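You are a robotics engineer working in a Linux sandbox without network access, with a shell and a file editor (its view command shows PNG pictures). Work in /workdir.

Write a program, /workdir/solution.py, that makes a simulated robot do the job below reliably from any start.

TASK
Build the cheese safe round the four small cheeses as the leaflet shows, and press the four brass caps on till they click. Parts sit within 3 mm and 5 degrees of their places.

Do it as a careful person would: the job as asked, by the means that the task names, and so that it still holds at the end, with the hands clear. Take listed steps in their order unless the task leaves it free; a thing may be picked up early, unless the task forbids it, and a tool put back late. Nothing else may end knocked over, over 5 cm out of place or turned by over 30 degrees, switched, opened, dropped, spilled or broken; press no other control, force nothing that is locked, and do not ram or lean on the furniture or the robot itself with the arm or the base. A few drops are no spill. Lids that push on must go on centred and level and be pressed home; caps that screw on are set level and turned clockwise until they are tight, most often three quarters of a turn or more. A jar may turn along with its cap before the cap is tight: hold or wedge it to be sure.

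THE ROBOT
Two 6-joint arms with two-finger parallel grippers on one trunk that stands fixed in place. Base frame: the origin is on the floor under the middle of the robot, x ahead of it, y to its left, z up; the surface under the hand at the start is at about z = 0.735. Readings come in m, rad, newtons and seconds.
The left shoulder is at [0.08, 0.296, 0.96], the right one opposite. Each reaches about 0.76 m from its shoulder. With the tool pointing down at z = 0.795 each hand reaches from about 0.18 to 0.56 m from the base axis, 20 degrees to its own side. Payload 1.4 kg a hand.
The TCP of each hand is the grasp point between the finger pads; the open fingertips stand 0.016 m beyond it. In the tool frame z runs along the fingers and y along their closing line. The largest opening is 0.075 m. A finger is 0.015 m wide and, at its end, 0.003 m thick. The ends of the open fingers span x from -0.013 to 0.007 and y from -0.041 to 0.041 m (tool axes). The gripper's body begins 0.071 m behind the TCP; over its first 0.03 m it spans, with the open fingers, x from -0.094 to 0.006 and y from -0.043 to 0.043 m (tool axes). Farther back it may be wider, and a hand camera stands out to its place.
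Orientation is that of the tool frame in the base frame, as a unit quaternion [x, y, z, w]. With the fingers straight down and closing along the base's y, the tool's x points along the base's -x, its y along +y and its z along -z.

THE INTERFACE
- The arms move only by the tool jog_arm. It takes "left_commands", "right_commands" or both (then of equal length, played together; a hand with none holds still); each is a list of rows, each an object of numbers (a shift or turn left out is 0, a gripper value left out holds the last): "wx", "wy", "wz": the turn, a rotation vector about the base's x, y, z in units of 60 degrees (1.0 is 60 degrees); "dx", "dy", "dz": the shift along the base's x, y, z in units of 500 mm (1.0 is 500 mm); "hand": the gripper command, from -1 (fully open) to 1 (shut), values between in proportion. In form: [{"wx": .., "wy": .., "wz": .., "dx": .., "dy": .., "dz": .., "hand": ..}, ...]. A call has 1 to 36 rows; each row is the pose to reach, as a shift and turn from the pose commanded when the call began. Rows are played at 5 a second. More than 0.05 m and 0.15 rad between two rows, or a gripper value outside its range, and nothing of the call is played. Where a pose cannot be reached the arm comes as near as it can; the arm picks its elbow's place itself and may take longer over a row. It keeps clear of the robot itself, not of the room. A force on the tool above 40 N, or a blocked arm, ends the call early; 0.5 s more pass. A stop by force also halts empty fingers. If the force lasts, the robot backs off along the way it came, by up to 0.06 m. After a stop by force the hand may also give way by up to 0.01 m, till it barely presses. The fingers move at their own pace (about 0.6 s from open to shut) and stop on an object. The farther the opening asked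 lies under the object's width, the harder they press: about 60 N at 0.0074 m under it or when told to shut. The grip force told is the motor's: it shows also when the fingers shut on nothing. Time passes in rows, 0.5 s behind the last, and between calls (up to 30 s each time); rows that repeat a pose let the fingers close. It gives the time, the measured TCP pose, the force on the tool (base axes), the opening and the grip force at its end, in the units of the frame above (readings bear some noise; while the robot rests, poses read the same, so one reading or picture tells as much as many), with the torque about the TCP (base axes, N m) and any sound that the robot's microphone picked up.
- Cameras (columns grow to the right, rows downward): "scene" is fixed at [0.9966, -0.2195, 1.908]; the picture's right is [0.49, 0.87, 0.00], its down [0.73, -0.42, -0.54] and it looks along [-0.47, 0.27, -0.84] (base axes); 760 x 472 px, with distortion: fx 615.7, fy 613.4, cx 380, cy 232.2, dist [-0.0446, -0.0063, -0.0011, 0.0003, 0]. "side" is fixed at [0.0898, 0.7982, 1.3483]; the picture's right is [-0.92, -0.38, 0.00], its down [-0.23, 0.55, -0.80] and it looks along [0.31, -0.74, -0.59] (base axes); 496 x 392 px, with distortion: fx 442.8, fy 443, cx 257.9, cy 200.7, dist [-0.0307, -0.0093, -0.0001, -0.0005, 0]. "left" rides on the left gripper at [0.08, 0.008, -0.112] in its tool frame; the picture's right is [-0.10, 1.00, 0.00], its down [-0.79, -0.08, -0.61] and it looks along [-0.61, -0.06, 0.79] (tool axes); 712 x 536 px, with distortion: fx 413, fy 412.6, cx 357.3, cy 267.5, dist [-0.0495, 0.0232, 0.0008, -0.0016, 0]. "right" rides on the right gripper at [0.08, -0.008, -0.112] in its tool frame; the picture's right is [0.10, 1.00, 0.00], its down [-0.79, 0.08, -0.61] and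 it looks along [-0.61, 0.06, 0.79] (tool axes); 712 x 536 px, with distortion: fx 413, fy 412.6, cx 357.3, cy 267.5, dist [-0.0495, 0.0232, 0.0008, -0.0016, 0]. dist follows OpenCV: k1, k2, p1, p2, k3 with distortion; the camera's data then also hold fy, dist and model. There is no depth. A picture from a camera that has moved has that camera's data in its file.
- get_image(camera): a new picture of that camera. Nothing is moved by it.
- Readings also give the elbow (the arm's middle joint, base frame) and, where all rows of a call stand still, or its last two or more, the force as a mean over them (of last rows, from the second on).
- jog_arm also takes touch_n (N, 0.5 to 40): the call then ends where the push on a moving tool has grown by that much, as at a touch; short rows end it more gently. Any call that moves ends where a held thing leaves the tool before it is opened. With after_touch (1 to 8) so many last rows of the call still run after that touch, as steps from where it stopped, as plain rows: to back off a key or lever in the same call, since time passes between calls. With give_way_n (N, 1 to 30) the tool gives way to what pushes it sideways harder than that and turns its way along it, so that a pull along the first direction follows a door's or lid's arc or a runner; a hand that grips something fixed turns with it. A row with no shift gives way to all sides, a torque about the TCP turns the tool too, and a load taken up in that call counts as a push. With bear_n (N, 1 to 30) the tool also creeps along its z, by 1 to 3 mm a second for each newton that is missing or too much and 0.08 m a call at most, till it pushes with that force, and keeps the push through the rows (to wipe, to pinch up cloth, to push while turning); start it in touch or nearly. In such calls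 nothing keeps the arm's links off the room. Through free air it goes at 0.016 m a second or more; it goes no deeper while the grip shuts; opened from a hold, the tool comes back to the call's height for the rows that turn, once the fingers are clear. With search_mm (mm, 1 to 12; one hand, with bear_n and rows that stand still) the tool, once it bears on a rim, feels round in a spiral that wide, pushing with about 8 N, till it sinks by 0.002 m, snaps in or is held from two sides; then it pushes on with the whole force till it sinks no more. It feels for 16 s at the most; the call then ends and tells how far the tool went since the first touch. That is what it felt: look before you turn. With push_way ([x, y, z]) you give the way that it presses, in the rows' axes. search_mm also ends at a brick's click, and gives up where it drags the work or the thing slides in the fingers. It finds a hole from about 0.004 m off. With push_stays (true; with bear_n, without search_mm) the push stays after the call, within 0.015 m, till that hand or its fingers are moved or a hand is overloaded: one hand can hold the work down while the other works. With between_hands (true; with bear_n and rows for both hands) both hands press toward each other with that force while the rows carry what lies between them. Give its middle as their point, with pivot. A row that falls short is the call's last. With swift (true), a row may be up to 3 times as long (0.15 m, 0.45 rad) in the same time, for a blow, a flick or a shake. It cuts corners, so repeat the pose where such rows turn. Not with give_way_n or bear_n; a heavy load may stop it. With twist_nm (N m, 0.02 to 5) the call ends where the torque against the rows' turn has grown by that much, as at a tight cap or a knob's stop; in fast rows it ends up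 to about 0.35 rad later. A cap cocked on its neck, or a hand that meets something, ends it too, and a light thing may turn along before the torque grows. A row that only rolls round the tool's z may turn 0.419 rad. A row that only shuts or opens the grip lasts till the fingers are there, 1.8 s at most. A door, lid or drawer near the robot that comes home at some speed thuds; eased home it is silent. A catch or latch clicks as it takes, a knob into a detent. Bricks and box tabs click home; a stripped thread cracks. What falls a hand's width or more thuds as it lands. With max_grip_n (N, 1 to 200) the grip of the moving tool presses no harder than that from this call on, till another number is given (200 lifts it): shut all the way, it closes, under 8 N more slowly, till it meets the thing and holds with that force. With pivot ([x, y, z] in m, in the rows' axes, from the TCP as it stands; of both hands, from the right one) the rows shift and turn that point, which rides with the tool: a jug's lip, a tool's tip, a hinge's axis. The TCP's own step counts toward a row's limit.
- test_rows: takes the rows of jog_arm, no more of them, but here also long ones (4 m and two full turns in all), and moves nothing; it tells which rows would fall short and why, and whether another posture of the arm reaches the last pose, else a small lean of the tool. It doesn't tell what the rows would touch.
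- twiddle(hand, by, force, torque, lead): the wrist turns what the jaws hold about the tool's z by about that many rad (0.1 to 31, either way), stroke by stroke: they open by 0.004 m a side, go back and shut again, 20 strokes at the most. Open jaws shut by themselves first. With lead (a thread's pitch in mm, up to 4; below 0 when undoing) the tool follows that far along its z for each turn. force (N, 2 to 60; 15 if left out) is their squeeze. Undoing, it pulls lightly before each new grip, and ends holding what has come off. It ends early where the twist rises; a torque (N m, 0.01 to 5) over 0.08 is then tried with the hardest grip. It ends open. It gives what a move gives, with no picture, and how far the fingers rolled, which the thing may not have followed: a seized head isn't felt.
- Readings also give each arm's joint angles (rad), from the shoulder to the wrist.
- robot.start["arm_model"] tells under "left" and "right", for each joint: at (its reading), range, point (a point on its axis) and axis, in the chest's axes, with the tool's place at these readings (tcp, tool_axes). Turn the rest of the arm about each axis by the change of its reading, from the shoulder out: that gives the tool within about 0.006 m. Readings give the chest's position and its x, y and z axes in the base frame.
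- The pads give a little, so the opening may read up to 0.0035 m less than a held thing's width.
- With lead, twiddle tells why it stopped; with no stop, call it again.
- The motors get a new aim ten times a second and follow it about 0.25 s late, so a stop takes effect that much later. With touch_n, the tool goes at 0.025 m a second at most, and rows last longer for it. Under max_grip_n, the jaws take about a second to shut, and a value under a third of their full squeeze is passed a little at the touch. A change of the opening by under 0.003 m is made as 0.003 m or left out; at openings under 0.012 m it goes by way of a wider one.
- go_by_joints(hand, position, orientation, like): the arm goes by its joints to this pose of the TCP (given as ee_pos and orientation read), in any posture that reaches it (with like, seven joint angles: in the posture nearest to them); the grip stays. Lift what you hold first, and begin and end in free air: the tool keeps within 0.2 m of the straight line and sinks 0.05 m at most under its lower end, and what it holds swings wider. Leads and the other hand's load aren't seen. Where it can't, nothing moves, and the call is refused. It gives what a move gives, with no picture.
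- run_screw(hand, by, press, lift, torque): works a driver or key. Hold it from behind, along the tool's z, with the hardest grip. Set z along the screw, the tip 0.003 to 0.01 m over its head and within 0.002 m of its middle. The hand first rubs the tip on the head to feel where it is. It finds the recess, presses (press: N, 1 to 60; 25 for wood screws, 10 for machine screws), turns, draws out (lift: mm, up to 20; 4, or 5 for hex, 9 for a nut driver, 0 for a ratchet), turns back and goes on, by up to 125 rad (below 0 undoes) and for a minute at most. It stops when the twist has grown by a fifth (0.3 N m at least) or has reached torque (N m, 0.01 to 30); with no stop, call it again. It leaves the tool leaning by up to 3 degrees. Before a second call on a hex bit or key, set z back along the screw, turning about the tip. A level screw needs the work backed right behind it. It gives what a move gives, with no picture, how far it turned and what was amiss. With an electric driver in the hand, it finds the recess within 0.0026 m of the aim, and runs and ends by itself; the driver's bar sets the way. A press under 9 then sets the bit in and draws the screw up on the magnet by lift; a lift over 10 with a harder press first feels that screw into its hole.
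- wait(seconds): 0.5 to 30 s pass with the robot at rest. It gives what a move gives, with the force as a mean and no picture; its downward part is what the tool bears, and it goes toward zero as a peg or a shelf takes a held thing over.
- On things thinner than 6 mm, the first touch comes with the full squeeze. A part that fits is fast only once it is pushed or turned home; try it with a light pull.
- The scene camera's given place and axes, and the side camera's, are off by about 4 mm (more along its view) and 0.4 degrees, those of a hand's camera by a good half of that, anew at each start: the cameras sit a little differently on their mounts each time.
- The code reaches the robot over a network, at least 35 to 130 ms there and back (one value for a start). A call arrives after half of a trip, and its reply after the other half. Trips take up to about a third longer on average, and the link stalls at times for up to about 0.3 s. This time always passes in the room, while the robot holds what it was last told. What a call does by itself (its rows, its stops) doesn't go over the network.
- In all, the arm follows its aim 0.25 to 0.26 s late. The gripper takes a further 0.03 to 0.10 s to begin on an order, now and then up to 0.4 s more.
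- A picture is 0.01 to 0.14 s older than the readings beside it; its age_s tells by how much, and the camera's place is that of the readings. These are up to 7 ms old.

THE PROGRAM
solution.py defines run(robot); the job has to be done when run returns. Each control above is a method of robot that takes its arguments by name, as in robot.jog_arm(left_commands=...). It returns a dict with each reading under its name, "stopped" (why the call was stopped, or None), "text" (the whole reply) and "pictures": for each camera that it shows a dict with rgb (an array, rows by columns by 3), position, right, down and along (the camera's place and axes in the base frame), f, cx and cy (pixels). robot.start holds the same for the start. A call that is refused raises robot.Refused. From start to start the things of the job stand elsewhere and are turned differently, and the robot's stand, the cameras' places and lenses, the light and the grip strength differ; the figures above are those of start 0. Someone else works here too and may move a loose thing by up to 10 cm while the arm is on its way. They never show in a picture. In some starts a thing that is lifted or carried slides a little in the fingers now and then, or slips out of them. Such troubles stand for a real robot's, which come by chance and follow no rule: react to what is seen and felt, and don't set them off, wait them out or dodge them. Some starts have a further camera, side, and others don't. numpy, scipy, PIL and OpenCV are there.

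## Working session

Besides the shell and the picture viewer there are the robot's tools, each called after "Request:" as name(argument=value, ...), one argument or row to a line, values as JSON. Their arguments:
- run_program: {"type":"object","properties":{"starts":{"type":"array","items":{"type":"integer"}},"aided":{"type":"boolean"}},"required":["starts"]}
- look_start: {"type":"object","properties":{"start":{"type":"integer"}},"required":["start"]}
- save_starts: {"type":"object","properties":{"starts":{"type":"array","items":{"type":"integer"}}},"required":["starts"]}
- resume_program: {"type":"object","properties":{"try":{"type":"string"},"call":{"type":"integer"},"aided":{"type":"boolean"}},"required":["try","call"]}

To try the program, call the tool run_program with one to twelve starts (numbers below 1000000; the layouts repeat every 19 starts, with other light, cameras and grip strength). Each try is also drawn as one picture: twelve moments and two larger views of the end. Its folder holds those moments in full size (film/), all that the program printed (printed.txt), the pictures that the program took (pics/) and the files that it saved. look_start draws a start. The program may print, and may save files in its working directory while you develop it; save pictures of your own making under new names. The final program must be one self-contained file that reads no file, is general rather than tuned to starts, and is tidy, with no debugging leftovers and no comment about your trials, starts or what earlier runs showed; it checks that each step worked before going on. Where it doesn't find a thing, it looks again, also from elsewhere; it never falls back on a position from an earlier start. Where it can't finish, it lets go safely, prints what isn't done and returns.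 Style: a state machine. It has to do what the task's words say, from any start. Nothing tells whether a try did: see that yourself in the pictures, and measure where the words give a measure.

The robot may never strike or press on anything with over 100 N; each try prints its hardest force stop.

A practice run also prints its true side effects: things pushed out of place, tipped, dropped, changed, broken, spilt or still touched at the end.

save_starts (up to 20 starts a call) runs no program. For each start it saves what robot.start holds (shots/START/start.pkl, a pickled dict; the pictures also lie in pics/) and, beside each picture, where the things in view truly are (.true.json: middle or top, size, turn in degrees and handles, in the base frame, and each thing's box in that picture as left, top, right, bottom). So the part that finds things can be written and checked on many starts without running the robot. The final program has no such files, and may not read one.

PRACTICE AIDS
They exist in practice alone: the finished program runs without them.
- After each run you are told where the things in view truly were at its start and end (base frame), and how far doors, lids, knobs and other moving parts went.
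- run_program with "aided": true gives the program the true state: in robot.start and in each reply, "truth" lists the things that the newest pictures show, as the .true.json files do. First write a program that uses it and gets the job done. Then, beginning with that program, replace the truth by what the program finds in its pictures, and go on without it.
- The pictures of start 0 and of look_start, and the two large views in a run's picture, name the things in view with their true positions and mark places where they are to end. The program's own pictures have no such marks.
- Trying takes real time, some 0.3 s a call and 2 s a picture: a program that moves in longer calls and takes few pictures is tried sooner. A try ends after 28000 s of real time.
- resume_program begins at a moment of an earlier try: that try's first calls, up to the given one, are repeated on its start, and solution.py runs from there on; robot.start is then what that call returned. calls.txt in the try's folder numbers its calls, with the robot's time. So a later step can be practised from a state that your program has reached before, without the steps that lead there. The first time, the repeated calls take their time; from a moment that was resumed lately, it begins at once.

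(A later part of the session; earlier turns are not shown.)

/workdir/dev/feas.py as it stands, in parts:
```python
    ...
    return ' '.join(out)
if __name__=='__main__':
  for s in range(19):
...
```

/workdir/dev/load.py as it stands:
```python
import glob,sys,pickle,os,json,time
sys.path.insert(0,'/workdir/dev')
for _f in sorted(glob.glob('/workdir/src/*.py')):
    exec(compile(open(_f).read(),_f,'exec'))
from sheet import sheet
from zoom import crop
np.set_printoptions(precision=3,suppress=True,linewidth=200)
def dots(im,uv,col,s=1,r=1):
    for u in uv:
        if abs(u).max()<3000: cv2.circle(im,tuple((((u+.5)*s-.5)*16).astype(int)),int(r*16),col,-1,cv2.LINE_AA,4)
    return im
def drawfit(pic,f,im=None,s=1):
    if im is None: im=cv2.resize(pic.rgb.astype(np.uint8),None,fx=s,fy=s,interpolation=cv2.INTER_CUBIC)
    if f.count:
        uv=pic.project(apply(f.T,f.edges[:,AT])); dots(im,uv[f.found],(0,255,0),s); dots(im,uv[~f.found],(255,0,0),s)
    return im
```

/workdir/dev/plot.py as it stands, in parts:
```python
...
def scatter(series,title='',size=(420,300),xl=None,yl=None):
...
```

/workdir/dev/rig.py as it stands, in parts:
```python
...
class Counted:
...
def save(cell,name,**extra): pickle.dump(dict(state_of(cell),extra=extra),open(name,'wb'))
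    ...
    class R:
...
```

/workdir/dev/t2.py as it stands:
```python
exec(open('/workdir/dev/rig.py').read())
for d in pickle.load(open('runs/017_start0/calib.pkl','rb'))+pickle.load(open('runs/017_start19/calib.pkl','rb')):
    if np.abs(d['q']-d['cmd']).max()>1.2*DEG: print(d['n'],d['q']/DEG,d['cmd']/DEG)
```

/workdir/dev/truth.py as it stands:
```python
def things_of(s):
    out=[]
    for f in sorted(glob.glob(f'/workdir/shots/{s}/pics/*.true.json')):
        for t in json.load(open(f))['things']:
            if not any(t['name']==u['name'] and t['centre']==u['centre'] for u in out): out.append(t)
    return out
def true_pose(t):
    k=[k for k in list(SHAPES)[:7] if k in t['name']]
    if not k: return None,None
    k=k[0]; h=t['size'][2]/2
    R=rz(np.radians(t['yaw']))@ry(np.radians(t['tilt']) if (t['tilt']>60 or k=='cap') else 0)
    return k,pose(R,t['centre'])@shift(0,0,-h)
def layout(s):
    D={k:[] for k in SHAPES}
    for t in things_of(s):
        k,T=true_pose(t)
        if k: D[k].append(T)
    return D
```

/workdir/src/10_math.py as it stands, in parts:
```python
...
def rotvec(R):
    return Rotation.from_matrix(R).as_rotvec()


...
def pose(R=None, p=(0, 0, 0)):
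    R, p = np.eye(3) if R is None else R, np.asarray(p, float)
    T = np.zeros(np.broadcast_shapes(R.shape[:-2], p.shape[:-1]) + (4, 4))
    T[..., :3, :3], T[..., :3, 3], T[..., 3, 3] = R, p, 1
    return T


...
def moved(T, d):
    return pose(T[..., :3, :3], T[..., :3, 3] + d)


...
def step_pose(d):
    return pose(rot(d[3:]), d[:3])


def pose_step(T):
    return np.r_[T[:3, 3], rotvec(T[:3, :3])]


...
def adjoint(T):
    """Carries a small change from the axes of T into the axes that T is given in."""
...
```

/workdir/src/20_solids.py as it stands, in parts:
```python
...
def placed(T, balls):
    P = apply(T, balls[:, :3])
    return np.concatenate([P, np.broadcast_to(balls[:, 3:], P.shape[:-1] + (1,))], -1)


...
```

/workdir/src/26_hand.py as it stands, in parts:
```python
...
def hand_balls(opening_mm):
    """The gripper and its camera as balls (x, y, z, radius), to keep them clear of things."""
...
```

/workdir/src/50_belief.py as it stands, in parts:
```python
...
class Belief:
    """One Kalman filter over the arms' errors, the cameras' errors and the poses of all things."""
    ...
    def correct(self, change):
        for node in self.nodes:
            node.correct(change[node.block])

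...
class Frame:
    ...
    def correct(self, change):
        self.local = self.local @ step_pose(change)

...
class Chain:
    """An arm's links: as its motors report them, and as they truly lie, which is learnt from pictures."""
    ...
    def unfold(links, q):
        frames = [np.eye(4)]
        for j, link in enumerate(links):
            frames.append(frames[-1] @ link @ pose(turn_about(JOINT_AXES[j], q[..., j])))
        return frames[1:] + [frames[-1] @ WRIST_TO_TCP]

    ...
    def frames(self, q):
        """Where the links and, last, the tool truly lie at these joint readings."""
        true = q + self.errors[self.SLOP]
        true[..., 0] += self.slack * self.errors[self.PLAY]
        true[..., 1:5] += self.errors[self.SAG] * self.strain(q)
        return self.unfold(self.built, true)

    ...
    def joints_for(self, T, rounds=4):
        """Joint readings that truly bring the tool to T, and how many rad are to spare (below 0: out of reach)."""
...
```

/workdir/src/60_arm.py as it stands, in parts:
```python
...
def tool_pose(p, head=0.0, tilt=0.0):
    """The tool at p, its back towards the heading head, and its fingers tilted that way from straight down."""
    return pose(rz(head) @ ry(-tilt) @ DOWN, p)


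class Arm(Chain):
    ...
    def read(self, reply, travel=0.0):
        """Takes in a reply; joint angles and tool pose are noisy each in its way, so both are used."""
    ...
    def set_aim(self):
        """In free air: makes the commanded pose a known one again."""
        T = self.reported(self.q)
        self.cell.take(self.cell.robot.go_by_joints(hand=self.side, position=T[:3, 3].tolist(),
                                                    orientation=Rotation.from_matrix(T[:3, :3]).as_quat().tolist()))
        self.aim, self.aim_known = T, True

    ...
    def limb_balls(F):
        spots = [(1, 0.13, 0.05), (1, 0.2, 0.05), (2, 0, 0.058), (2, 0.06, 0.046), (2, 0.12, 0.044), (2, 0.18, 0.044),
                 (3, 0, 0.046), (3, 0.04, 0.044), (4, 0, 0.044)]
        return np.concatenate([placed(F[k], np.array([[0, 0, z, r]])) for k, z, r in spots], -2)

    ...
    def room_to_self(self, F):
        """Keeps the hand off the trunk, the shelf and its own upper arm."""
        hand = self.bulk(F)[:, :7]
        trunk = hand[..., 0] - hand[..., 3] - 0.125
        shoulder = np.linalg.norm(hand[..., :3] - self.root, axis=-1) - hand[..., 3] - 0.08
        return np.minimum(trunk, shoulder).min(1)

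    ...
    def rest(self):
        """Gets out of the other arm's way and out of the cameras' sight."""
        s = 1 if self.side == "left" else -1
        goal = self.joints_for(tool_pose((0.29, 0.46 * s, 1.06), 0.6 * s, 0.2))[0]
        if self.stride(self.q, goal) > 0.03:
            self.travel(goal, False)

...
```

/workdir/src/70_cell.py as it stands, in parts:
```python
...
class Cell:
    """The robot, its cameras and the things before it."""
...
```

View /workdir/runs/018_start0/film.png

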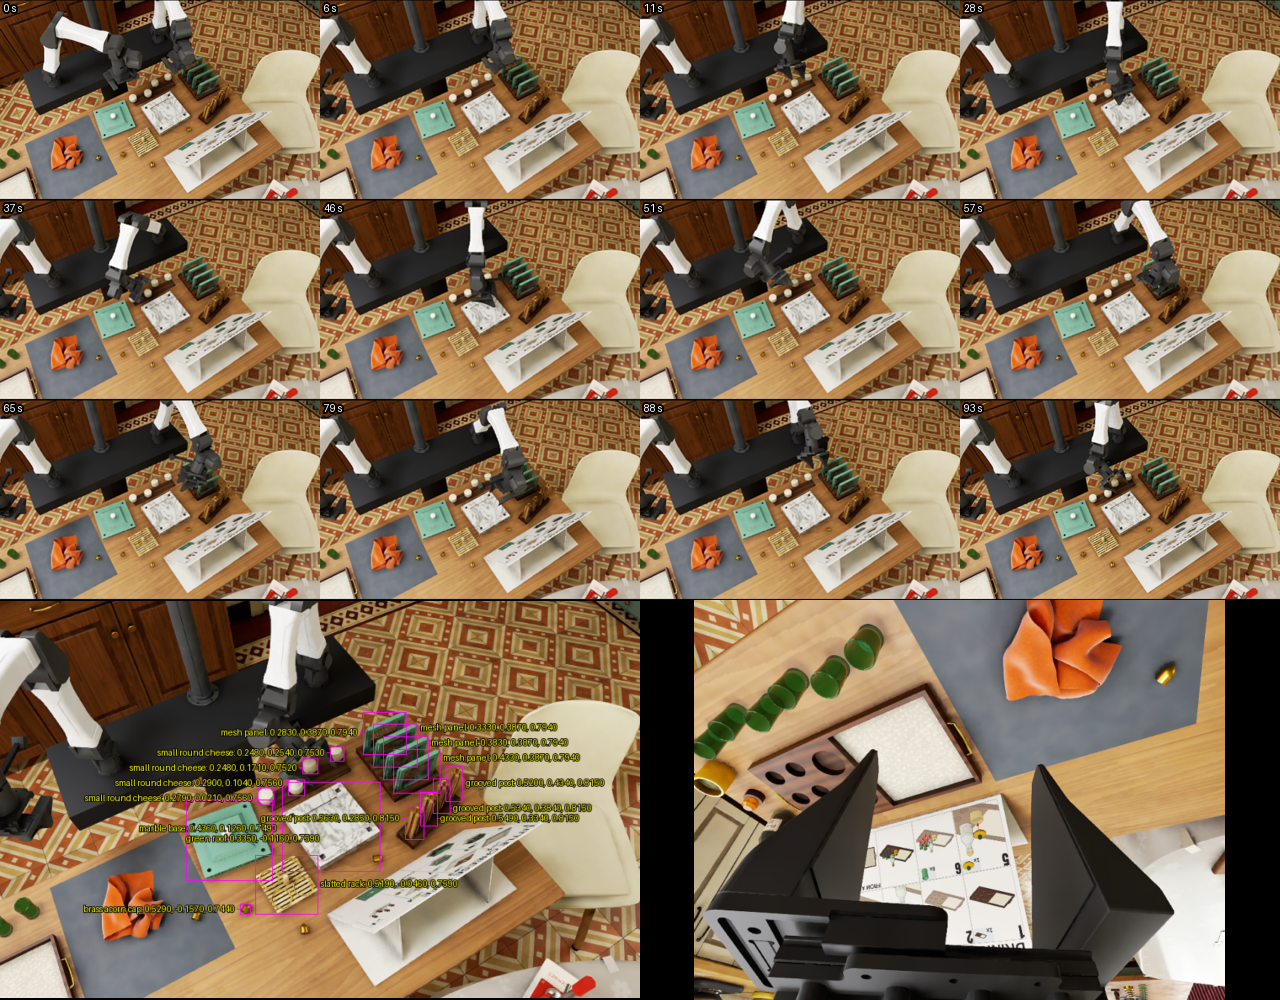

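```bash
cd /workdir; cat > solution.py <<'EOF'
exec(open('/workdir/dev/rig.py').read())
def run(robot):
    cell=Cell(Counted(robot)); L,R=cell.left,cell.right; rng=np.random.default_rng(5); out=[]
    R.rest(); L.set_aim()
    while len(out)<350:
        T=tool_pose(rng.uniform((.17,-.15,.75),(.42,.55,1.05)),rng.uniform(-np.pi,np.pi),rng.uniform(-.6,1.5))@pose(rz(rng.uniform(-1,1)))
        q,sp=L.joints_for(T[None]); q=q[0]
        if sp[0]<.05: continue
        F=L.frames(q[None]); B=placed(F[-1],hand_balls(75))[0]; mx=(B[:,0]-B[:,3]).min()
        if mx>.185 and L.room_to_self(F)[0]>.03 and q[2]<150*DEG: continue
        if mx<.09: continue
        # approach from 8 cm further out
        rows=[]
        for A in (moved(T,(.1,0,.05)),T):
            s=np.r_[(A[:3,3]-L.aim[:3,3])/.5,rotvec(A[:3,:3]@L.aim[:3,:3].T)/(60*DEG)]; rows.append(dict(zip(("dx","dy","dz","wx","wy","wz"),map(float,s))))
        t=robot.test_rows(left_commands=rows); out.append((q,t['text'][:400]))
    pickle.dump(out,open('self.pkl','wb'))
EOF
```

```text
(no output)
```

Request:
run_program(
  starts=[0],
  aided=true,
)

```text
start 0: the program ran to its end; ended at 37 s after 353 calls; force stops 0; side effects: none; picture: runs/019_start0/film.png
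truly, at the start (base frame, m): marble base middle [0.436, 0.126, 0.749], turned -87.0 degrees; grooved post middle [0.52, 0.434, 0.815], turned -74.0 degrees; grooved post middle [0.534, 0.384, 0.815], turned -74.0 degrees; grooved post middle [0.549, 0.334, 0.815], turned -74.0 degrees; grooved post middle [0.563, 0.285, 0.815], turned -74.0 degrees; slatted rack middle [0.519, -0.046, 0.759], turned 92.0 degrees; small round cheese middle [0.248, 0.254, 0.753], turned -24.0 degrees; small round cheese middle [0.248, 0.171, 0.752], turned 14.0 degrees; small round cheese middle [0.29, 0.104, 0.756], turned 52.0 degrees; small round cheese middle [0.279, 0.021, 0.756], turned 78.0 degrees; mesh panel middle [0.283, 0.387, 0.794], turned -90.0 degrees; mesh panel middle [0.333, 0.387, 0.794], turned -90.0 degrees; mesh panel middle [0.383, 0.387, 0.794], turned -90.0 degrees; mesh panel middle [0.433, 0.387, 0.794], turned -90.0 degrees; green roof middle [0.335, -0.116, 0.759], turned -97.0 degrees; brass acorn cap middle [0.529, -0.157, 0.744], turned 120.0 degrees
truly, at the end (base frame, m): marble base middle [0.436, 0.126, 0.749], turned -87.0 degrees; grooved post middle [0.52, 0.434, 0.815], turned -74.0 degrees; grooved post middle [0.534, 0.384, 0.815], turned -74.0 degrees; grooved post middle [0.549, 0.334, 0.815], turned -74.0 degrees; grooved post middle [0.563, 0.285, 0.815], turned -74.0 degrees; slatted rack middle [0.519, -0.046, 0.759], turned 92.0 degrees; small round cheese middle [0.248, 0.254, 0.753], turned -24.0 degrees; small round cheese middle [0.248, 0.171, 0.752], turned 14.0 degrees; small round cheese middle [0.29, 0.104, 0.756], turned 52.0 degrees; small round cheese middle [0.279, 0.021, 0.756], turned 78.0 degrees; mesh panel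 middle [0.283, 0.387, 0.794], turned -90.0 degrees; mesh panel middle [0.333, 0.387, 0.794], turned -90.0 degrees; mesh panel middle [0.383, 0.387, 0.794], turned -90.0 degrees; mesh panel middle [0.433, 0.387, 0.794], turned -90.0 degrees; green roof middle [0.335, -0.116, 0.759], turned -97.0 degrees; brass acorn cap middle [0.529, -0.157, 0.744], turned 120.0 degrees
```

```bash
cd /workdir; cat > dev/t3.py <<'EOF'
exec(open('/workdir/dev/rig.py').read())
import re,collections
C=Chain(Belief(),'left',np.zeros(6))
D=pickle.load(open('runs/019_start0/self.pkl','rb'))
print(collections.Counter(re.sub(r'[-\d.]+','#',t)[:150] for q,t in D).most_common(12))
rows=[]
for q,t in D:
    F=C.unfold(C.drawn,q); B=placed(F[-1],hand_balls(75)); W=Arm.limb_balls(F)
    bad='no clear posture' in t; ok='short' not in t
    def gap(B,top,bot=.80,edge=.14):
        d=np.maximum(np.maximum(np.array([-1,-1,bot])-B[:,:3],B[:,:3]-np.array([edge,1,top])),0); return (np.linalg.norm(d,axis=1)-B[:,3]).min()
    a,b=F[1][:3,3],F[2][:3,3]; s=np.clip((B[:,:3]-a)@(b-a)/.264**2,-.3,1); up=(np.linalg.norm(B[:,:3]-a-s[:,None]*(b-a),axis=1)-B[:,3]).min()
    rows.append((bad,ok,gap(np.vstack([B,W[5:]]),.885),up,(B[:,0]-B[:,3]).min(),q[2],B[(B[:,0]-B[:,3]).argmin(),2],'body' in t))
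R=np.array(rows); np.save('/tmp/R.npy',R)
import matplotlib; matplotlib.use('Agg'); import matplotlib.pyplot as plt
f,ax=plt.subplots(1,2,figsize=(13,6)); c=np.where(R[:,0],'r',np.where(R[:,1],'g','b'))
ax[0].scatter(R[:,2],R[:,3],c=c,s=10); ax[0].grid(); ax[1].scatter(R[:,4],R[:,6],c=c,s=10); ax[1].grid(); plt.tight_layout(); plt.savefig('v/a.png',dpi=80)
EOF
python3 dev/t3.py
```

```text
[('every row is in reach', 244), ("left hand would fall short: row # (row #: the arm would meet the robot's body; short by # m and # rad; no clear posture reaches the last pose from her", 53), ('left hand would fall short: row #, # (row #: joint # at its end (# is at the shoulder); short by # m and # rad; another posture of the arm reaches the', 27), ('left hand would fall short: row # (row #: joint # at its end (# is at the shoulder); short by # m and # rad; another posture of the arm reaches the la', 19), ('left hand would fall short: row #, # (row #: joint # at its end (# is at the shoulder); short by # m and # rad; no clear posture reaches the last pose', 6), ('left hand would fall short: row #, # (row #: joint #, # at its end (# is at the shoulder); short by # m and # rad; another posture of the arm reaches ', 1)]Traceback (most recent call last):
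  File "/workdir/dev/t3.py", line 15, in <module>
    import matplotlib; matplotlib.use('Agg'); import matplotlib.pyplot as plt
    ^^^^^^^^^^^^^^^^^
ModuleNotFoundError: No module named 'matplotlib'
```

```bash
cd /workdir; cat > dev/t4.py <<'EOF'
import numpy as np
np.set_printoptions(precision=3,suppress=True,linewidth=200)
R=np.load('/tmp/R.npy'); body=R[:,7]>0; ok=R[:,1]>0
B=R[body]; print('body: sorted by shelf gap'); print(B[np.argsort(-B[:,2])][:25,2:7])
O=R[ok]; print('ok: sorted by shelf gap'); print(O[np.argsort(O[:,2])][:12,2:7]); print('ok by upper arm gap'); print(O[np.argsort(O[:,3])][:8,2:7])
EOF
python3 dev/t4.py
```

```text
body: sorted by shelf gap
[[ 0.057  0.027  0.104  2.6    0.968]
 [ 0.034  0.035  0.104  2.475  0.952]
 [ 0.027  0.013  0.092  2.548  0.977]
 [ 0.024  0.074  0.118  2.352  0.951]
 [ 0.023  0.12   0.163  2.927  0.813]
 [ 0.02   0.026  0.09   2.423  1.004]
 [ 0.019  0.157  0.119  2.014  0.942]
 [ 0.017  0.099  0.157  2.732  0.835]
 [ 0.014  0.225  0.154  1.739  0.843]
 [ 0.013  0.191  0.153  2.138  0.862]
 [ 0.011  0.099  0.151  2.688  0.833]
 [ 0.009  0.283  0.149  1.742  0.792]
 [ 0.009  0.101  0.149  2.763  0.836]
 [ 0.009  0.138  0.149  2.628  0.825]
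 [ 0.009  0.254  0.149  1.271  0.86 ]
 [ 0.008  0.067  0.148  2.875  0.867]
 [ 0.005  0.067  0.145  2.693  0.868]
 [ 0.004  0.05   0.126  2.607  0.916]
 [ 0.004  0.102  0.144  2.777  0.82 ]
 [ 0.004  0.103  0.144  2.535  0.841]
 [ 0.003  0.194  0.143  2.113  0.889]
 [ 0.003  0.139  0.122  2.98   0.767]
 [ 0.001  0.124  0.136  2.413  0.892]
 [-0.001  0.259  0.139  2.34   0.843]
 [-0.002  0.201  0.096  2.074  0.771]]
ok: sorted by shelf gap
[[-0.026  0.163  0.105  2.399  0.804]
 [-0.026  0.121  0.101  2.714  0.845]
 [-0.026  0.102  0.091  2.677  0.876]
 [-0.024  0.23   0.109  2.402  0.798]
 [-0.016  0.232  0.109  2.456  1.015]
 [-0.014  0.223  0.126  1.146  0.879]
 [-0.013  0.088  0.096  2.713  0.883]
 [-0.013  0.027  0.108  2.836  0.898]
 [-0.011  0.062  0.126  2.527  0.895]
 [-0.007  0.15   0.112  2.444  0.881]
 [-0.007  0.12   0.12   2.392  0.837]
 [-0.007  0.175  0.121  1.858  0.876]]
ok by upper arm gap
[[ 0.044 -0.009  0.099  2.721  1.088]
 [ 0.001  0.01   0.103  2.903  1.037]
 [-0.013  0.027  0.108  2.836  0.898]
 [ 0.008  0.034  0.091  2.528  1.002]
 [ 0.027  0.034  0.149  2.851  1.043]
 [ 0.073  0.045  0.112  2.464  1.019]
 [ 0.079  0.045  0.094  2.406  1.019]
 [ 0.07   0.051  0.095  2.448  1.096]]
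```

```bash
cd /workdir; cat > dev/batch.py <<'EOF'
exec(open('/workdir/dev/rig.py').read())
from scipy.optimize import least_squares
D=pickle.load(open(sys.argv[1],'rb')); D=[d for d in D if d['side']==(sys.argv[2] if len(sys.argv)>2 else 'left')]
if '017_start0' in sys.argv[1]: D=[d for d in D if not 53<d['n']<67]
B=Belief(); C=Chain(B,D[0]['side'],np.zeros(6)); sd=np.sqrt(np.diag(B.cov))[:41]; e0=C.errors.copy()
for d in D:
    d['M']=d['T']@step_pose(np.linalg.lstsq(d['I']+np.eye(6)*1e-3,d['e'],rcond=None)[0])
names=sorted({d.get('thing','b') for d in D}); T0={n:[d for d in D if d.get('thing','b')==n][0]['T0'] for n in names}
mount=D[0]['mount']
def model(x,extra):
    C.errors=e0.copy(); C.errors[:41]+=x[:41]*sd; C.correct(0); M=mount@step_pose(x[41:47]*np.array([.001,.001,.002]+[.2*DEG]*3)); out=[]
    for d in D:
        k=names.index(d.get('thing','b')); T=T0[names[k]]@step_pose(x[47+6*k:53+6*k]*np.array([.0005]*3+[.05*DEG,.05*DEG,.5*DEG]))
        C.slack=d['slack']; q=d['q'].copy(); q+=extra(x[47+6*len(names):],d)
        F=C.frames(q); P=inv(F[-1]@M)@T; r=pose_step(inv(P)@d['M'])
        J=np.array([adjoint(inv(T)@F[j])[:,3+JOINT_AXES[j]] for j in range(6)]).T
        out.append((r,J))
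    return out
def solve(extra,n,slop=np.array([.07,.07,.09,.1,.1,.1])*DEG,show=False):
    x=np.zeros(47+6*len(names)+n)
    W=[np.linalg.inv(np.linalg.cholesky(np.linalg.inv(d['I']+np.eye(6))+J@np.diag(slop**2)@J.T)) for d,(r,J) in zip(D,model(x,extra))]
    f=lambda x:np.r_[x,np.concatenate([w@r for w,(r,J) in zip(W,model(x,extra))])]
    s=least_squares(f,x,loss='soft_l1',f_scale=2,max_nfev=8); R=model(s.x,extra); r=np.array([r for r,J in R])*U
    qq=np.array([np.linalg.solve(J.T@d['I']@J+np.eye(6)/(.3*DEG)**2,J.T@d['I']@r_) for d,(r_,J) in zip(D,R)])/DEG
    print('chi2/n %.2f prior %.1f'%((s.fun[len(x):]**2).mean(),(s.x**2).sum()),'rms',np.sqrt((r**2).mean(0)),'joint rms',np.sqrt((qq**2).mean(0)),'extra',s.x[len(x)-n:] if n else '')
    print('  offs',C.errors[np.arange(6)*6+3+JOINT_AXES]/DEG,'sag',C.errors[36:41]/DEG,'big',[(i,round(v,1)) for i,v in enumerate(s.x) if abs(v)>2])
    if show:
        for d,a,b in zip(D,r,qq): print(d['n'],(d['q']/DEG).round(),'sl %.1f'%d['slack'],a[:3],b,(d['cmd']-d['q'])[0]/DEG)
solve(lambda x,d:0,0,show=len(sys.argv)>3)
solve(lambda x,d:x*.2*DEG*(0 if d.get('came') is None else d['came']),6)
solve(lambda x,d:x[:6]*.5*DEG*np.sin(d['q']*2)+x[6:]*.5*DEG*np.cos(d['q']*2),12)
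solve(lambda x,d:x[:6]*.01*d['q'],6)
EOF
python3 dev/batch.py runs/017_start19/calib.pkl left s; python3 dev/batch.py runs/017_start0/calib.pkl
```

```text
chi2/n 0.71 prior 45.0 rms [1.01 0.69 0.35 0.07 0.12 0.17] joint rms [0.12 0.05 0.05 0.08 0.08 0.08] extra 
  offs [ 0.33 -0.49  0.16  2.28 -1.14 -4.32] sag [0.04 0.05 0.49 0.24 0.09] big [(0, np.float64(4.3)), (4, np.float64(-2.3))]
7 [-36.   9. 142.  -3. -11.  95.] sl 1.0 [ 0.26 -0.5  -0.6 ] [-0.09  0.08  0.03 -0.05 -0.02 -0.06] -0.05127693087259229
9 [-36.  10. 142.  -3. -11.  95.] sl 1.0 [-1.71  0.7  -0.06] [ 0.18 -0.01  0.06 -0.05 -0.11 -0.16] -0.057794966239040575
12 [ -33.   12.  130.   15.  -20. -108.] sl -1.0 [-0.8   0.46 -0.43] [ 0.02  0.11 -0.03 -0.02 -0.15 -0.03] 0.04097833803961535
14 [ -33.   11.  131.   15.  -21. -109.] sl 0.7 [-2.12  1.05 -0.55] [ 0.21  0.08  0.05 -0.08 -0.16 -0.06] 0.3315222653171696
16 [-39.  54.  67.  68. -43. -56.] sl 1.0 [-0.88 -0.15 -0.02] [-0.05  0.05  0.04  0.03 -0.21  0.15] -0.13265431241873285
18 [-39.  54.  68.  68. -44. -56.] sl 0.7 [-0.54 -0.43 -0.16] [-0.08  0.04  0.06  0.01 -0.15  0.13] -0.1766975463143622
20 [-16.  41.  79.  66.  21.  99.] sl -1.0 [ 0.13 -0.45  0.29] [ 0.   -0.02 -0.01  0.09  0.06 -0.04] 0.21905115884492826
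22 [-16.  41.  79.  66.  22.  99.] sl -1.0 [-0.22 -0.1   0.31] [ 0.03 -0.02 -0.03  0.08  0.01 -0.05] 0.19450022564477817
24 [  5.  -2. 145.   4.  30. -22.] sl -1.0 [-0.69  0.    0.24] [ 0.04 -0.04 -0.04  0.08 -0.06  0.1 ] 0.233598543231557
26 [  5.  -2. 145.   4.  30. -22.] sl -0.2 [-1.36  0.41  0.24] [ 0.16 -0.07 -0.02  0.07 -0.05  0.08] 0.36739974124399477
28 [ -6. -39. 157.  18.   9.  56.] sl 1.0 [-0.69 -1.1  -1.  ] [-0.02  0.01  0.06  0.07 -0.06  0.1 ] -0.21709691347546287
30 [ -7. -39. 158.  18.   9.  56.] sl 1.0 [-2.07 -0.29 -0.79] [ 0.12  0.    0.05  0.06 -0.13  0.04] 0.096820827971386
32 [ -19.   38.   86.   63.   13. -106.] sl 1.0 [ 0.73 -1.19 -0.24] [-0.08  0.02  0.05  0.05  0.12 -0.04] -0.1795035254949136
34 [ -19.   38.   86.   64.   13. -106.] sl 1.0 [ 0.96 -0.55  0.11] [-0.16 -0.   -0.02  0.03  0.   -0.05] -0.15995578580519565
37 [-60.  18. 109.  50. -33.  30.] sl 1.0 [ 1.91 -0.45  0.01] [-0.15 -0.04 -0.03 -0.07  0.08 -0.02] -0.08222107438842714
39 [-60.  18. 109.  49. -33.  30.] sl 1.0 [-0.35  0.41 -0.03] [ 0.16 -0.05 -0.01 -0.04  0.07 -0.09] 0.36594668075890424
41 [ 19.   7. 115.  50.  36.  71.] sl -1.0 [-1.39  1.42  0.28] [ 0.02 -0.01 -0.15 -0.04 -0.1   0.04] -0.024897231750475868
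43 [ 19.   6. 115.  50.  36.  70.] sl 0.3 [-2.16  1.85  0.02] [ 0.15  0.04 -0.14 -0.07 -0.11 -0.02] 0.2113164236906803
45 [-25.  56.  54.  81.  11.  -8.] sl 1.0 [ 0.63 -0.87 -0.22] [-0.12  0.04  0.    0.04  0.03 -0.02] -0.23436436607303288
47 [-25.  57.  54.  81.  10.  -8.] sl 1.0 [-0.95  0.42  0.4 ] [ 0.15 -0.03 -0.03  0.06 -0.   -0.06] 0.17842368276979428
49 [ -54.   33.  103.   49.  -52. -102.] sl 1.0 [1.   0.07 0.56] [-0.06 -0.11 -0.   -0.05  0.02  0.06] -0.2565597792259454
51 [ -54.   32.  103.   49.  -52. -103.] sl 1.0 [-0.66  0.67 -0.14] [ 0.19 -0.02 -0.   -0.09  0.07  0.08] 0.19776426795861604
53 [ -8.  25. 113.  46.  24. -50.] sl -1.0 [0.04 0.05 0.37] [-0.02 -0.04 -0.02  0.03 -0.01 -0.05] 0.05355162504244715
55 [ -8.  25. 113.  46.  25. -50.] sl -0.9 [-0.36  0.3   0.28] [ 0.01 -0.02 -0.03  0.02 -0.05 -0.07] 0.08099757006333386
57 [-33. -23. 133.  42. -11.  39.] sl 1.0 [-0.29 -0.76 -0.17] [-0.01 -0.04  0.02  0.08  0.01  0.11] -0.10778115361982178
59 [-32. -23. 133.  42. -11.  39.] sl -0.2 [ 0.37 -0.6  -0.07] [-0.09 -0.07  0.04  0.04 -0.    0.07] -0.32389958025418414
61 [-46.  53.  69.  78. -28. 109.] sl 1.0 [ 0.71 -0.48  0.06] [-0.12 -0.01  0.    0.02 -0.    0.12] -0.2539899325818505
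63 [-46.  54.  68.  78. -27. 110.] sl 1.0 [-1.28  0.69  0.48] [ 0.18 -0.07  0.05  0.02 -0.04  0.1 ] 0.16006246308714572
65 [-47.  10. 128.  22. -40. -12.] sl 1.0 [-0.54  0.67  0.37] [ 0.12 -0.07  0.04 -0.06 -0.01 -0.01] 0.011143991555226579
67 [-46.  10. 129.  21. -40. -12.] sl -0.7 [ 1.35 -0.34  0.32] [-0.23 -0.04  0.05 -0.09 -0.07  0.04] -0.2849349833305972
69 [-44.  35.  73.  76. -14.  28.] sl -1.0 [-0.72 -1.07 -0.08] [-0.05 -0.01  0.07  0.12 -0.01  0.04] 0.10857394598420433
71 [-44.  35.  73.  77. -14.  28.] sl -1.0 [-0.74 -0.32  0.52] [ 0.02 -0.07  0.03  0.11 -0.02  0.04] -0.015051421712000574
73 [-11. -12. 135.  43.  20. -96.] sl -1.0 [0.27 0.08 0.52] [ 0.01 -0.03 -0.05  0.04  0.05 -0.01] 0.07455858121394879
75 [-11. -12. 135.  42.  20. -96.] sl -1.0 [ 2.01 -0.72  0.65] [-0.21 -0.01 -0.06  0.04  0.1   0.06] -0.3381507811031035
77 [-11.  12. 156. -32.  15. -93.] sl -1.0 [-0.17 -0.36 -0.29] [-0.   -0.   -0.01  0.09 -0.02  0.08] 0.07983734940675319
79 [-10.  12. 156. -31.  15. -93.] sl -1.0 [ 1.48 -1.03  0.02] [-0.2  -0.01 -0.01  0.05  0.07  0.11] -0.39829522633216746
81 [-24.  22. 109.  36.  18.  48.] sl 1.0 [ 1.66 -0.25 -0.33] [-0.12  0.06  0.01 -0.13  0.15  0.03] -0.1695554662216794
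83 [-25.  22. 109.  36.  19.  48.] sl 1.0 [-0.18  0.77  0.18] [ 0.2  -0.02  0.01 -0.08  0.18  0.03] 0.06226350777830971
85 [-47.   5. 166. -37. -40. -84.] sl 1.0 [-0.13 -0.64  0.05] [-0.06 -0.03  0.05  0.07 -0.08 -0.21] -0.08457855727757983
87 [-48.   6. 166. -37. -40. -83.] sl 1.0 [ 0.23 -0.78 -0.18] [-0.11  0.03 -0.05  0.17 -0.08 -0.24] 0.7780496021188895
90 [ -0.  -6. 150.  -1.  24.  80.] sl -1.0 [-0.57 -0.52  0.12] [-0.   -0.09 -0.01  0.14 -0.04  0.1 ] 2.271346047902313
92 [  0.  -6. 151.  -1.  24.  80.] sl -1.0 [ 1.15 -0.92  0.3 ] [-0.24 -0.05 -0.05  0.11 -0.01  0.11] 1.8214967446399781
94 [-33.  31.  94.  49.  -1. -16.] sl 1.0 [ 0.59 -0.1  -0.56] [-0.08  0.07  0.02 -0.11 -0.   -0.04] 0.7442374037286411
96 [-33.  31.  94.  50.  -1. -16.] sl 1.0 [-0.51  1.02 -0.3 ] [ 0.15  0.04  0.   -0.14  0.01 -0.05] 1.1673461866810022
98 [-52.   7. 119.  41. -23.  83.] sl 1.0 [ 0.76 -0.63  0.18] [-0.12 -0.04 -0.    0.03  0.04 -0.06] 2.569898711325326
100 [-52.   6. 120.  40. -22.  84.] sl 0.4 [-0.71  0.37  0.12] [ 0.09  0.   -0.01  0.01 -0.03 -0.06] 2.4790288380792407
102 [-40.  13. 108.  48. -17. -61.] sl -1.0 [-0.09  0.23 -0.26] [ 0.08  0.03  0.01 -0.06  0.05  0.  ] 0.5828792627835783
104 [-40.  13. 108.  48. -18. -61.] sl -0.6 [-0.11  0.18 -0.27] [ 0.06  0.02  0.03 -0.07  0.04 -0.04] 0.6434820932710899
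106 [-7. 54. 75. 67. 43.  6.] sl -1.0 [-0.1   0.19 -0.26] [ 0.06  0.07 -0.04 -0.01  0.07 -0.05] 1.0140394706469313
108 [-7. 55. 76. 67. 44.  6.] sl -0.7 [-0.19  0.83  0.13] [ 0.07  0.02 -0.08 -0.05  0.05 -0.09] 1.0679575522232325
110 [-20.  13. 132.  10.  16. -41.] sl 1.0 [ 1.14 -0.44  0.18] [-0.1  -0.02  0.01 -0.04  0.1  -0.08] 0.5851006179661672
112 [-20.  11. 132.  10.  16. -41.] sl 0.0 [ 1.61 -1.11 -0.24] [-0.2  -0.01  0.12 -0.13  0.11 -0.09] 0.42736907742400976
chi2/n 0.44 prior 46.0 rms [0.71 0.58 0.34 0.08 0.12 0.11] joint rms [0.07 0.05 0.05 0.07 0.08 0.08] extra [ 0.95  0.21  0.01 -0.04 -0.26  0.03]
  offs [ 0.39 -0.54  0.24  2.25 -1.09 -4.3 ] sag [0.04 0.06 0.46 0.19 0.11] big [(0, np.float64(4.4)), (4, np.float64(-2.2))]
chi2/n 0.62 prior 43.8 rms [0.95 0.57 0.33 0.06 0.11 0.16] joint rms [0.12 0.05 0.05 0.05 0.07 0.09] extra [-0.33  0.17 -0.01  0.15 -0.34 -0.01  0.09 -0.08 -0.01  0.39 -0.11  0.03]
  offs [ 0.13 -0.42  0.31  2.41 -1.1  -4.28] sag [ 0.02  0.02  0.34 -0.01  0.08] big [(0, np.float64(4.1)), (4, np.float64(-2.6))]
chi2/n 0.67 prior 44.0 rms [0.97 0.64 0.33 0.07 0.12 0.16] joint rms [0.12 0.04 0.05 0.08 0.07 0.09] extra [-0.25  0.27  0.07 -0.33 -0.4   0.04]
  offs [ 0.24 -0.41 -0.16  2.55 -1.15 -4.3 ] sag [0.02 0.12 0.32 0.04 0.09] big [(0, np.float64(4.1)), (4, np.float64(-2.7))]
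chi2/n 1.30 prior 28.9 rms [1.   0.97 0.47 0.14 0.12 0.17] joint rms [0.15 0.08 0.09 0.16 0.1  0.12] extra 
  offs [ 0.1  -0.24  0.77  2.02 -1.08 -4.65] sag [-0.   -0.02  0.3  -0.18  0.15] big [(0, np.float64(3.1)), (35, np.float64(-2.1))]
chi2/n 1.10 prior 29.3 rms [0.83 0.95 0.44 0.14 0.12 0.13] joint rms [0.12 0.08 0.09 0.15 0.11 0.12] extra [0.85 0.1  0.06 0.   0.04 0.  ]
  offs [ 0.17 -0.24  0.77  2.03 -1.09 -4.67] sag [-0.   -0.02  0.3  -0.18  0.17] big [(0, np.float64(3.0)), (35, np.float64(-2.1))]
chi2/n 1.24 prior 26.3 rms [0.92 0.93 0.46 0.13 0.11 0.17] joint rms [0.14 0.08 0.1  0.14 0.1  0.12] extra [-0.15  0.29 -0.24  0.19  0.15  0.11 -0.18 -0.11  0.09  0.2  -0.14  0.15]
  offs [ 0.08 -0.32  0.47  2.3  -1.07 -4.73] sag [-0.01  0.01  0.19 -0.03  0.13] big [(0, np.float64(2.8)), (35, np.float64(-2.1))]
chi2/n 1.26 prior 27.0 rms [0.95 0.97 0.46 0.13 0.11 0.17] joint rms [0.14 0.08 0.09 0.15 0.1  0.12] extra [-0.32  0.35  0.36 -0.13  0.17 -0.02]
  offs [ 0.01 -0.42  0.15  2.37 -1.1  -4.7 ] sag [ 0.    0.    0.19 -0.02  0.13] big [(0, np.float64(2.9)), (35, np.float64(-2.1))]
```

```bash
cd /workdir; cat > dev/batch.py <<'EOF'
exec(open('/workdir/dev/rig.py').read())
from scipy.optimize import least_squares
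def load(path,side):
    D=[d for d in pickle.load(open(path,'rb')) if d['side']==side]
    if '017_start0' in path: D=[d for d in D if not 53<d['n']<67]
    if '017_start19' in path: D=[d for d in D if d['n']<86]
    for d in D:
        d['M']=d['T']@step_pose(np.linalg.lstsq(d['I']+np.eye(6)*1e-3,d['e'],rcond=None)[0])
        if d.get('came') is not None: d['slack']=d['came'][0]
    return D
def solve(D,root=(4,.4),link=(1.5,.2),sag=(.12,.15,.35,.3),extra=lambda x,d:0,n=0,slop=np.array([.07,.07,.09,.1,.1,.1])*DEG,show=False):
    B=Belief(); C=Chain(B,D[0]['side'],np.zeros(6)); e0=C.errors.copy()
    links=np.tile(np.r_[[link[0]*MM]*3,[link[1]*DEG]*3],(6,1)); links[0]=np.r_[[root[0]*MM]*3,[root[1]*DEG]*3]; links[np.arange(6),3+np.array(JOINT_AXES)]=2.2*DEG
    sd=np.r_[links.ravel(),np.array(sag)*DEG,.06*DEG]
    names=sorted({d.get('thing','b') for d in D}); T0={n:[d for d in D if d.get('thing','b')==n][0]['T0'] for n in names}; mount=D[0]['mount']
    def model(x):
        C.errors=e0.copy(); C.errors[:41]+=x[:41]*sd; C.correct(0); M=mount@step_pose(x[41:47]*np.array([.001,.001,.002]+[.2*DEG]*3)); out=[]
        for d in D:
            k=names.index(d.get('thing','b')); T=T0[names[k]]@step_pose(x[47+6*k:53+6*k]*np.array([.0005]*3+[.05*DEG,.05*DEG,.5*DEG]))
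            C.slack=d['slack']; q=d['q'].copy(); q+=extra(x[47+6*len(names):],d)
            F=C.frames(q); P=inv(F[-1]@M)@T; r=pose_step(inv(P)@d['M'])
            out.append((r,np.array([adjoint(inv(T)@F[j])[:,3+JOINT_AXES[j]] for j in range(6)]).T))
        return out
    x=np.zeros(47+6*len(names)+n)
    W=[np.linalg.inv(np.linalg.cholesky(np.linalg.inv(d['I']+np.eye(6))+J@np.diag(slop**2)@J.T)) for d,(r,J) in zip(D,model(x))]
    f=lambda x:np.r_[x,np.concatenate([w@r for w,(r,J) in zip(W,model(x))])]
    s=least_squares(f,x,loss='soft_l1',f_scale=2,max_nfev=6); R=model(s.x); r=np.array([r for r,J in R])*U
    qq=np.array([np.linalg.solve(J.T@d['I']@J+np.eye(6)/(.3*DEG)**2,J.T@d['I']@r_) for d,(r_,J) in zip(D,R)])/DEG
    print('evid %.1f chi2/n %.2f prior %.1f'%(2*s.cost+np.linalg.slogdet(s.jac.T@s.jac)[1],(s.fun[len(x):]**2).mean(),(s.x**2).sum()),'rms',np.sqrt((r**2).mean(0)),'joint rms',np.sqrt((qq**2).mean(0)),'extra',s.x[len(x)-n:] if n else '')
    print('  offs',C.errors[np.arange(6)*6+3+JOINT_AXES]/DEG,'root',C.errors[:6]*U,'sag',C.errors[36:41]/DEG,'big',[(i,round(float(v),1)) for i,v in enumerate(s.x) if abs(v)>2])
    if show:
        for d,a,b in zip(D,r,qq): print(d['n'],d.get('thing'),d.get('held'),(d['q']/DEG).round(),'sl %.1f'%d['slack'],a[:3],b,(d['cmd']-d['q'])[0]/DEG)
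if __name__=='__main__':
  for p,s in (('runs/017_start19/calib.pkl','left'),('runs/017_start0/calib.pkl','left'),('dev/calib_016.pkl','left'),('dev/calib_016.pkl','right')):
    D=load(p,s); print(p,s,len(D))
    solve(D); solve(D,link=(.5,.07)); solve(D,link=(3,.07))
EOF
time python3 dev/batch.py
```

```text
runs/017_start19/calib.pkl left 39
evid 488.4 chi2/n 1.79 prior 8.2 rms [1.56 1.   0.66 0.14 0.23 0.17] joint rms [0.1  0.13 0.18 0.15 0.18 0.15] extra 
  offs [ 0.11  0.5  -0.14  1.98 -1.22 -4.09] root [ 6.1  -0.02 -0.76 -0.   -0.09  0.11] sag [-0.04  0.02  0.07 -0.03  0.17] big []
evid 653.8 chi2/n 3.10 prior 7.0 rms [1.86 1.22 0.8  0.21 0.3  0.25] joint rms [0.14 0.14 0.25 0.25 0.26 0.2 ] extra 
  offs [ 0.3   0.85 -0.47  2.09 -1.27 -3.82] root [ 5.42 -0.7  -0.68 -0.   -0.04  0.3 ] sag [-0.05  0.01  0.04 -0.03  0.17] big []
evid 546.6 chi2/n 2.14 prior 7.6 rms [1.77 1.04 0.72 0.15 0.24 0.18] joint rms [0.11 0.12 0.18 0.15 0.16 0.22] extra 
  offs [-0.01  0.38  0.07  1.85 -1.3  -4.04] root [ 5.19  0.53 -0.36 -0.02 -0.08 -0.01] sag [-0.03  0.02  0.07 -0.03  0.17] big []
runs/017_start0/calib.pkl left 43
evid 513.1 chi2/n 1.99 prior 9.3 rms [1.19 1.13 0.68 0.22 0.17 0.12] joint rms [0.14 0.12 0.16 0.19 0.19 0.15] extra 
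  offs [-0.    0.32  0.46  1.73 -1.13 -4.3 ] root [ 6.96 -0.31 -0.22 -0.   -0.17 -0.  ] sag [-0.05  0.01  0.05 -0.05  0.17] big []
evid 381.5 chi2/n 1.44 prior 12.8 rms [0.81 1.   0.54 0.16 0.15 0.11] joint rms [0.14 0.11 0.12 0.19 0.12 0.09] extra 
  offs [-0.15  0.3   0.4   1.95 -1.16 -4.62] root [ 8.91 -0.03 -0.87  0.1  -0.38 -0.15] sag [-0.02  0.01  0.12 -0.07  0.16] big [(0, 2.2), (35, -2.1)]
evid 536.6 chi2/n 2.08 prior 8.6 rms [1.34 1.11 0.7  0.21 0.17 0.13] joint rms [0.14 0.11 0.16 0.19 0.17 0.18] extra 
  offs [-0.08  0.18  0.63  1.62 -1.24 -4.33] root [ 5.9  -0.18  0.22 -0.01 -0.17 -0.08] sag [-0.04  0.01  0.05 -0.05  0.17] big []
dev/calib_016.pkl left 22
evid 425.7 chi2/n 3.56 prior 7.1 rms [1.78 1.73 5.25 0.53 0.43 0.52] joint rms [0.17 0.09 0.17 0.1  0.21 0.32] extra 
  offs [ 0.54  0.56 -0.15  1.99 -1.27 -4.03] root [ 4.45 -1.43  1.23  0.02 -0.08  0.54] sag [-0.02 -0.    0.03  0.    0.17] big []
evid 426.7 chi2/n 3.65 prior 7.5 rms [1.82 1.83 5.25 0.53 0.43 0.51] joint rms [0.17 0.09 0.2  0.11 0.21 0.31] extra 
  offs [ 0.6   0.68 -0.44  2.2  -1.3  -4.03] root [ 4.79 -1.81  1.59  0.04 -0.08  0.6 ] sag [-0.02 -0.01  0.04  0.    0.17] big []
evid 425.2 chi2/n 3.46 prior 6.6 rms [1.82 1.55 5.23 0.51 0.45 0.51] joint rms [0.18 0.1  0.13 0.1  0.22 0.3 ] extra 
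  offs [ 0.53  0.39  0.22  1.72 -1.29 -4.09] root [ 3.85 -1.07  0.79  0.02 -0.09  0.53] sag [-0.03  0.    0.02  0.    0.17] big []
dev/calib_016.pkl right 28
evid 794.2 chi2/n 9.98 prior 4.4 rms [  10.61    4.33 1211.69    3.76   15.51    0.83] joint rms [0.43 0.26 0.08 0.11 0.27 0.35] extra 
  offs [ 0.99  0.79 -0.31 -0.23  2.67 -3.04] root [-0.02  1.28 -0.73 -0.08 -0.15  0.99] sag [ 0.   -0.   -0.   -0.01  0.17] big []
evid 750.1 chi2/n 8.73 prior 4.5 rms [  10.48    3.44 1211.69    3.77   15.51    0.83] joint rms [0.37 0.27 0.08 0.11 0.26 0.39] extra 
  offs [ 1.02  0.88 -0.35 -0.32  2.77 -3.08] root [ 0.01  1.37 -0.81 -0.09 -0.15  1.02] sag [ 0.01 -0.   -0.   -0.01  0.17] big []
evid 798.2 chi2/n 9.70 prior 4.4 rms [  11.35    4.19 1211.68    3.78   15.51    0.81] joint rms [0.43 0.23 0.09 0.12 0.26 0.37] extra 
  offs [ 0.84  0.57 -0.22 -0.13  2.71 -3.22] root [-0.02  0.98 -0.55 -0.08 -0.16  0.84] sag [ 0.   -0.    0.   -0.01  0.17] big []
real	1m6.212s
user	1m12.039s
sys	0m0.036s
```

```bash
cd /workdir; python3 - <<'EOF'
s=open('dev/batch.py').read()
s=s.replace("s=least_squares(f,x,loss='soft_l1',f_scale=2,max_nfev=6)","s=gn(f,x)")
s=s.replace("def load(","""class S: pass
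def gn(f,x):
    for it in range(5):
        r=f(x)
        if it<2: J=np.array([(f(x+e*1e-3)-r)/1e-3 for e in np.eye(len(x))]).T
        w=np.ones(len(r))
        if it>1: w[len(x):]=1/np.sqrt(1+(r[len(x):]/2)**2)
        x=x-np.linalg.solve(J.T@(J*w[:,None]),J.T@(w*r))
    s=S(); s.x=x; s.fun=r=f(x); s.jac=J; s.cost=.5*((x**2).sum()+(8*(np.sqrt(1+(r[len(x):]/2)**2)-1)).sum()); return s
def load(""")
open('dev/batch.py','w').write(s)
EOF
time python3 dev/batch.py
```

```text
runs/017_start19/calib.pkl left 39
evid 222.7 chi2/n 0.18 prior 25.8 rms [0.44 0.44 0.3  0.07 0.1  0.07] joint rms [0.04 0.04 0.03 0.06 0.06 0.04] extra 
  offs [-0.08 -0.08  0.28  2.23 -1.11 -4.35] root [ 9.86 -0.26 -3.32 -0.06 -0.83 -0.08] sag [0.04 0.02 0.52 0.67 0.15] big [(0, 2.5), (4, -2.1), (39, 2.2)]
evid 202.6 chi2/n 0.18 prior 27.2 rms [0.45 0.46 0.31 0.07 0.1  0.07] joint rms [0.04 0.04 0.03 0.06 0.06 0.04] extra 
  offs [-0.06 -0.12  0.2   2.32 -1.12 -4.36] root [ 9.95 -0.31 -3.93 -0.07 -0.84 -0.06] sag [0.04 0.02 0.54 0.67 0.15] big [(0, 2.5), (4, -2.1), (39, 2.2)]
evid 223.0 chi2/n 0.18 prior 26.0 rms [0.44 0.44 0.3  0.07 0.1  0.07] joint rms [0.04 0.04 0.03 0.06 0.06 0.04] extra 
  offs [-0.05 -0.02  0.38  2.12 -1.11 -4.36] root [ 9.89 -0.26 -2.41 -0.06 -0.84 -0.05] sag [0.04 0.01 0.51 0.67 0.15] big [(0, 2.5), (4, -2.1), (39, 2.2)]
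runs/017_start0/calib.pkl left 43
evid 324.5 chi2/n 0.87 prior 22.7 rms [0.66 0.81 0.36 0.11 0.09 0.1 ] joint rms [0.12 0.07 0.08 0.15 0.09 0.09] extra 
  offs [-0.13 -0.17  0.57  2.22 -1.11 -4.55] root [ 9.51  0.07 -2.95 -0.13 -0.73 -0.13] sag [ 0.03 -0.02  0.48  0.41  0.13] big [(0, 2.4), (35, -2.1)]
evid 307.3 chi2/n 0.90 prior 23.5 rms [0.67 0.81 0.38 0.11 0.09 0.1 ] joint rms [0.12 0.07 0.08 0.15 0.09 0.09] extra 
  offs [-0.12 -0.07  0.55  2.24 -1.11 -4.63] root [ 9.63  0.08 -3.51 -0.08 -0.78 -0.12] sag [ 0.02 -0.03  0.47  0.46  0.13] big [(0, 2.4), (35, -2.1)]
evid 325.2 chi2/n 0.87 prior 22.0 rms [0.66 0.82 0.35 0.11 0.09 0.1 ] joint rms [0.12 0.07 0.08 0.15 0.09 0.09] extra 
  offs [-0.13 -0.12  0.62  2.15 -1.13 -4.6 ] root [ 9.63  0.01 -2.06 -0.1  -0.74 -0.13] sag [ 0.03 -0.02  0.47  0.42  0.13] big [(0, 2.4), (35, -2.1)]
dev/calib_016.pkl left 22
evid 170.4 chi2/n 0.24 prior 24.2 rms [0.98 0.92 5.27 0.46 0.43 0.24] joint rms [0.05 0.05 0.04 0.06 0.06 0.04] extra 
  offs [-0.33 -0.32  0.77  2.16 -1.03 -4.62] root [10.47  0.91 -3.12  0.04 -0.72 -0.33] sag [ 0.03 -0.04  0.44  0.03  0.11] big [(0, 2.6), (35, -2.1)]
evid 163.7 chi2/n 0.25 prior 25.5 rms [0.96 0.91 5.24 0.45 0.42 0.25] joint rms [0.05 0.05 0.05 0.06 0.06 0.05] extra 
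  offs [-0.21 -0.39  0.74  2.29 -1.01 -4.67] root [10.84  0.87 -3.49  0.02 -0.76 -0.21] sag [ 0.04 -0.04  0.48  0.04  0.11] big [(0, 2.7), (35, -2.1)]
evid 173.2 chi2/n 0.24 prior 23.7 rms [0.96 0.94 5.25 0.46 0.42 0.24] joint rms [0.05 0.05 0.04 0.06 0.06 0.05] extra 
  offs [-0.23 -0.19  0.8   2.09 -1.02 -4.69] root [10.55  0.85 -2.44  0.03 -0.74 -0.23] sag [ 0.03 -0.05  0.42  0.04  0.11] big [(0, 2.6), (35, -2.1)]
dev/calib_016.pkl right 28
evid 288.2 chi2/n 1.80 prior 18.4 rms [   8.73    2.25 1211.68    3.77   15.51    0.67] joint rms [0.21 0.05 0.04 0.04 0.08 0.07] extra 
  offs [ 0.52  0.24  0.17 -0.25  1.99 -2.67] root [-0.27  4.12 -1.03 -0.32 -0.51  0.52] sag [-0.02  0.02  0.23  0.08  0.14] big []
evid 282.1 chi2/n 1.80 prior 20.6 rms [   8.73    2.25 1211.68    3.77   15.51    0.67] joint rms [0.21 0.04 0.04 0.04 0.08 0.08] extra 
  offs [ 0.46  0.19  0.17 -0.41  1.93 -2.73] root [-0.28  4.1  -1.03 -0.3  -0.68  0.46] sag [-0.01  0.07  0.18  0.15  0.14] big []
evid 293.8 chi2/n 1.80 prior 19.8 rms [   8.83    2.25 1211.68    3.77   15.51    0.67] joint rms [0.21 0.04 0.04 0.04 0.08 0.07] extra 
  offs [ 0.45 -0.03  0.01 -0.27  1.91 -2.76] root [-0.46  3.84 -0.9  -0.31 -0.66  0.45] sag [0.01 0.08 0.23 0.17 0.15] big []
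real	0m27.680s
user	0m31.014s
sys	0m0.060s
```

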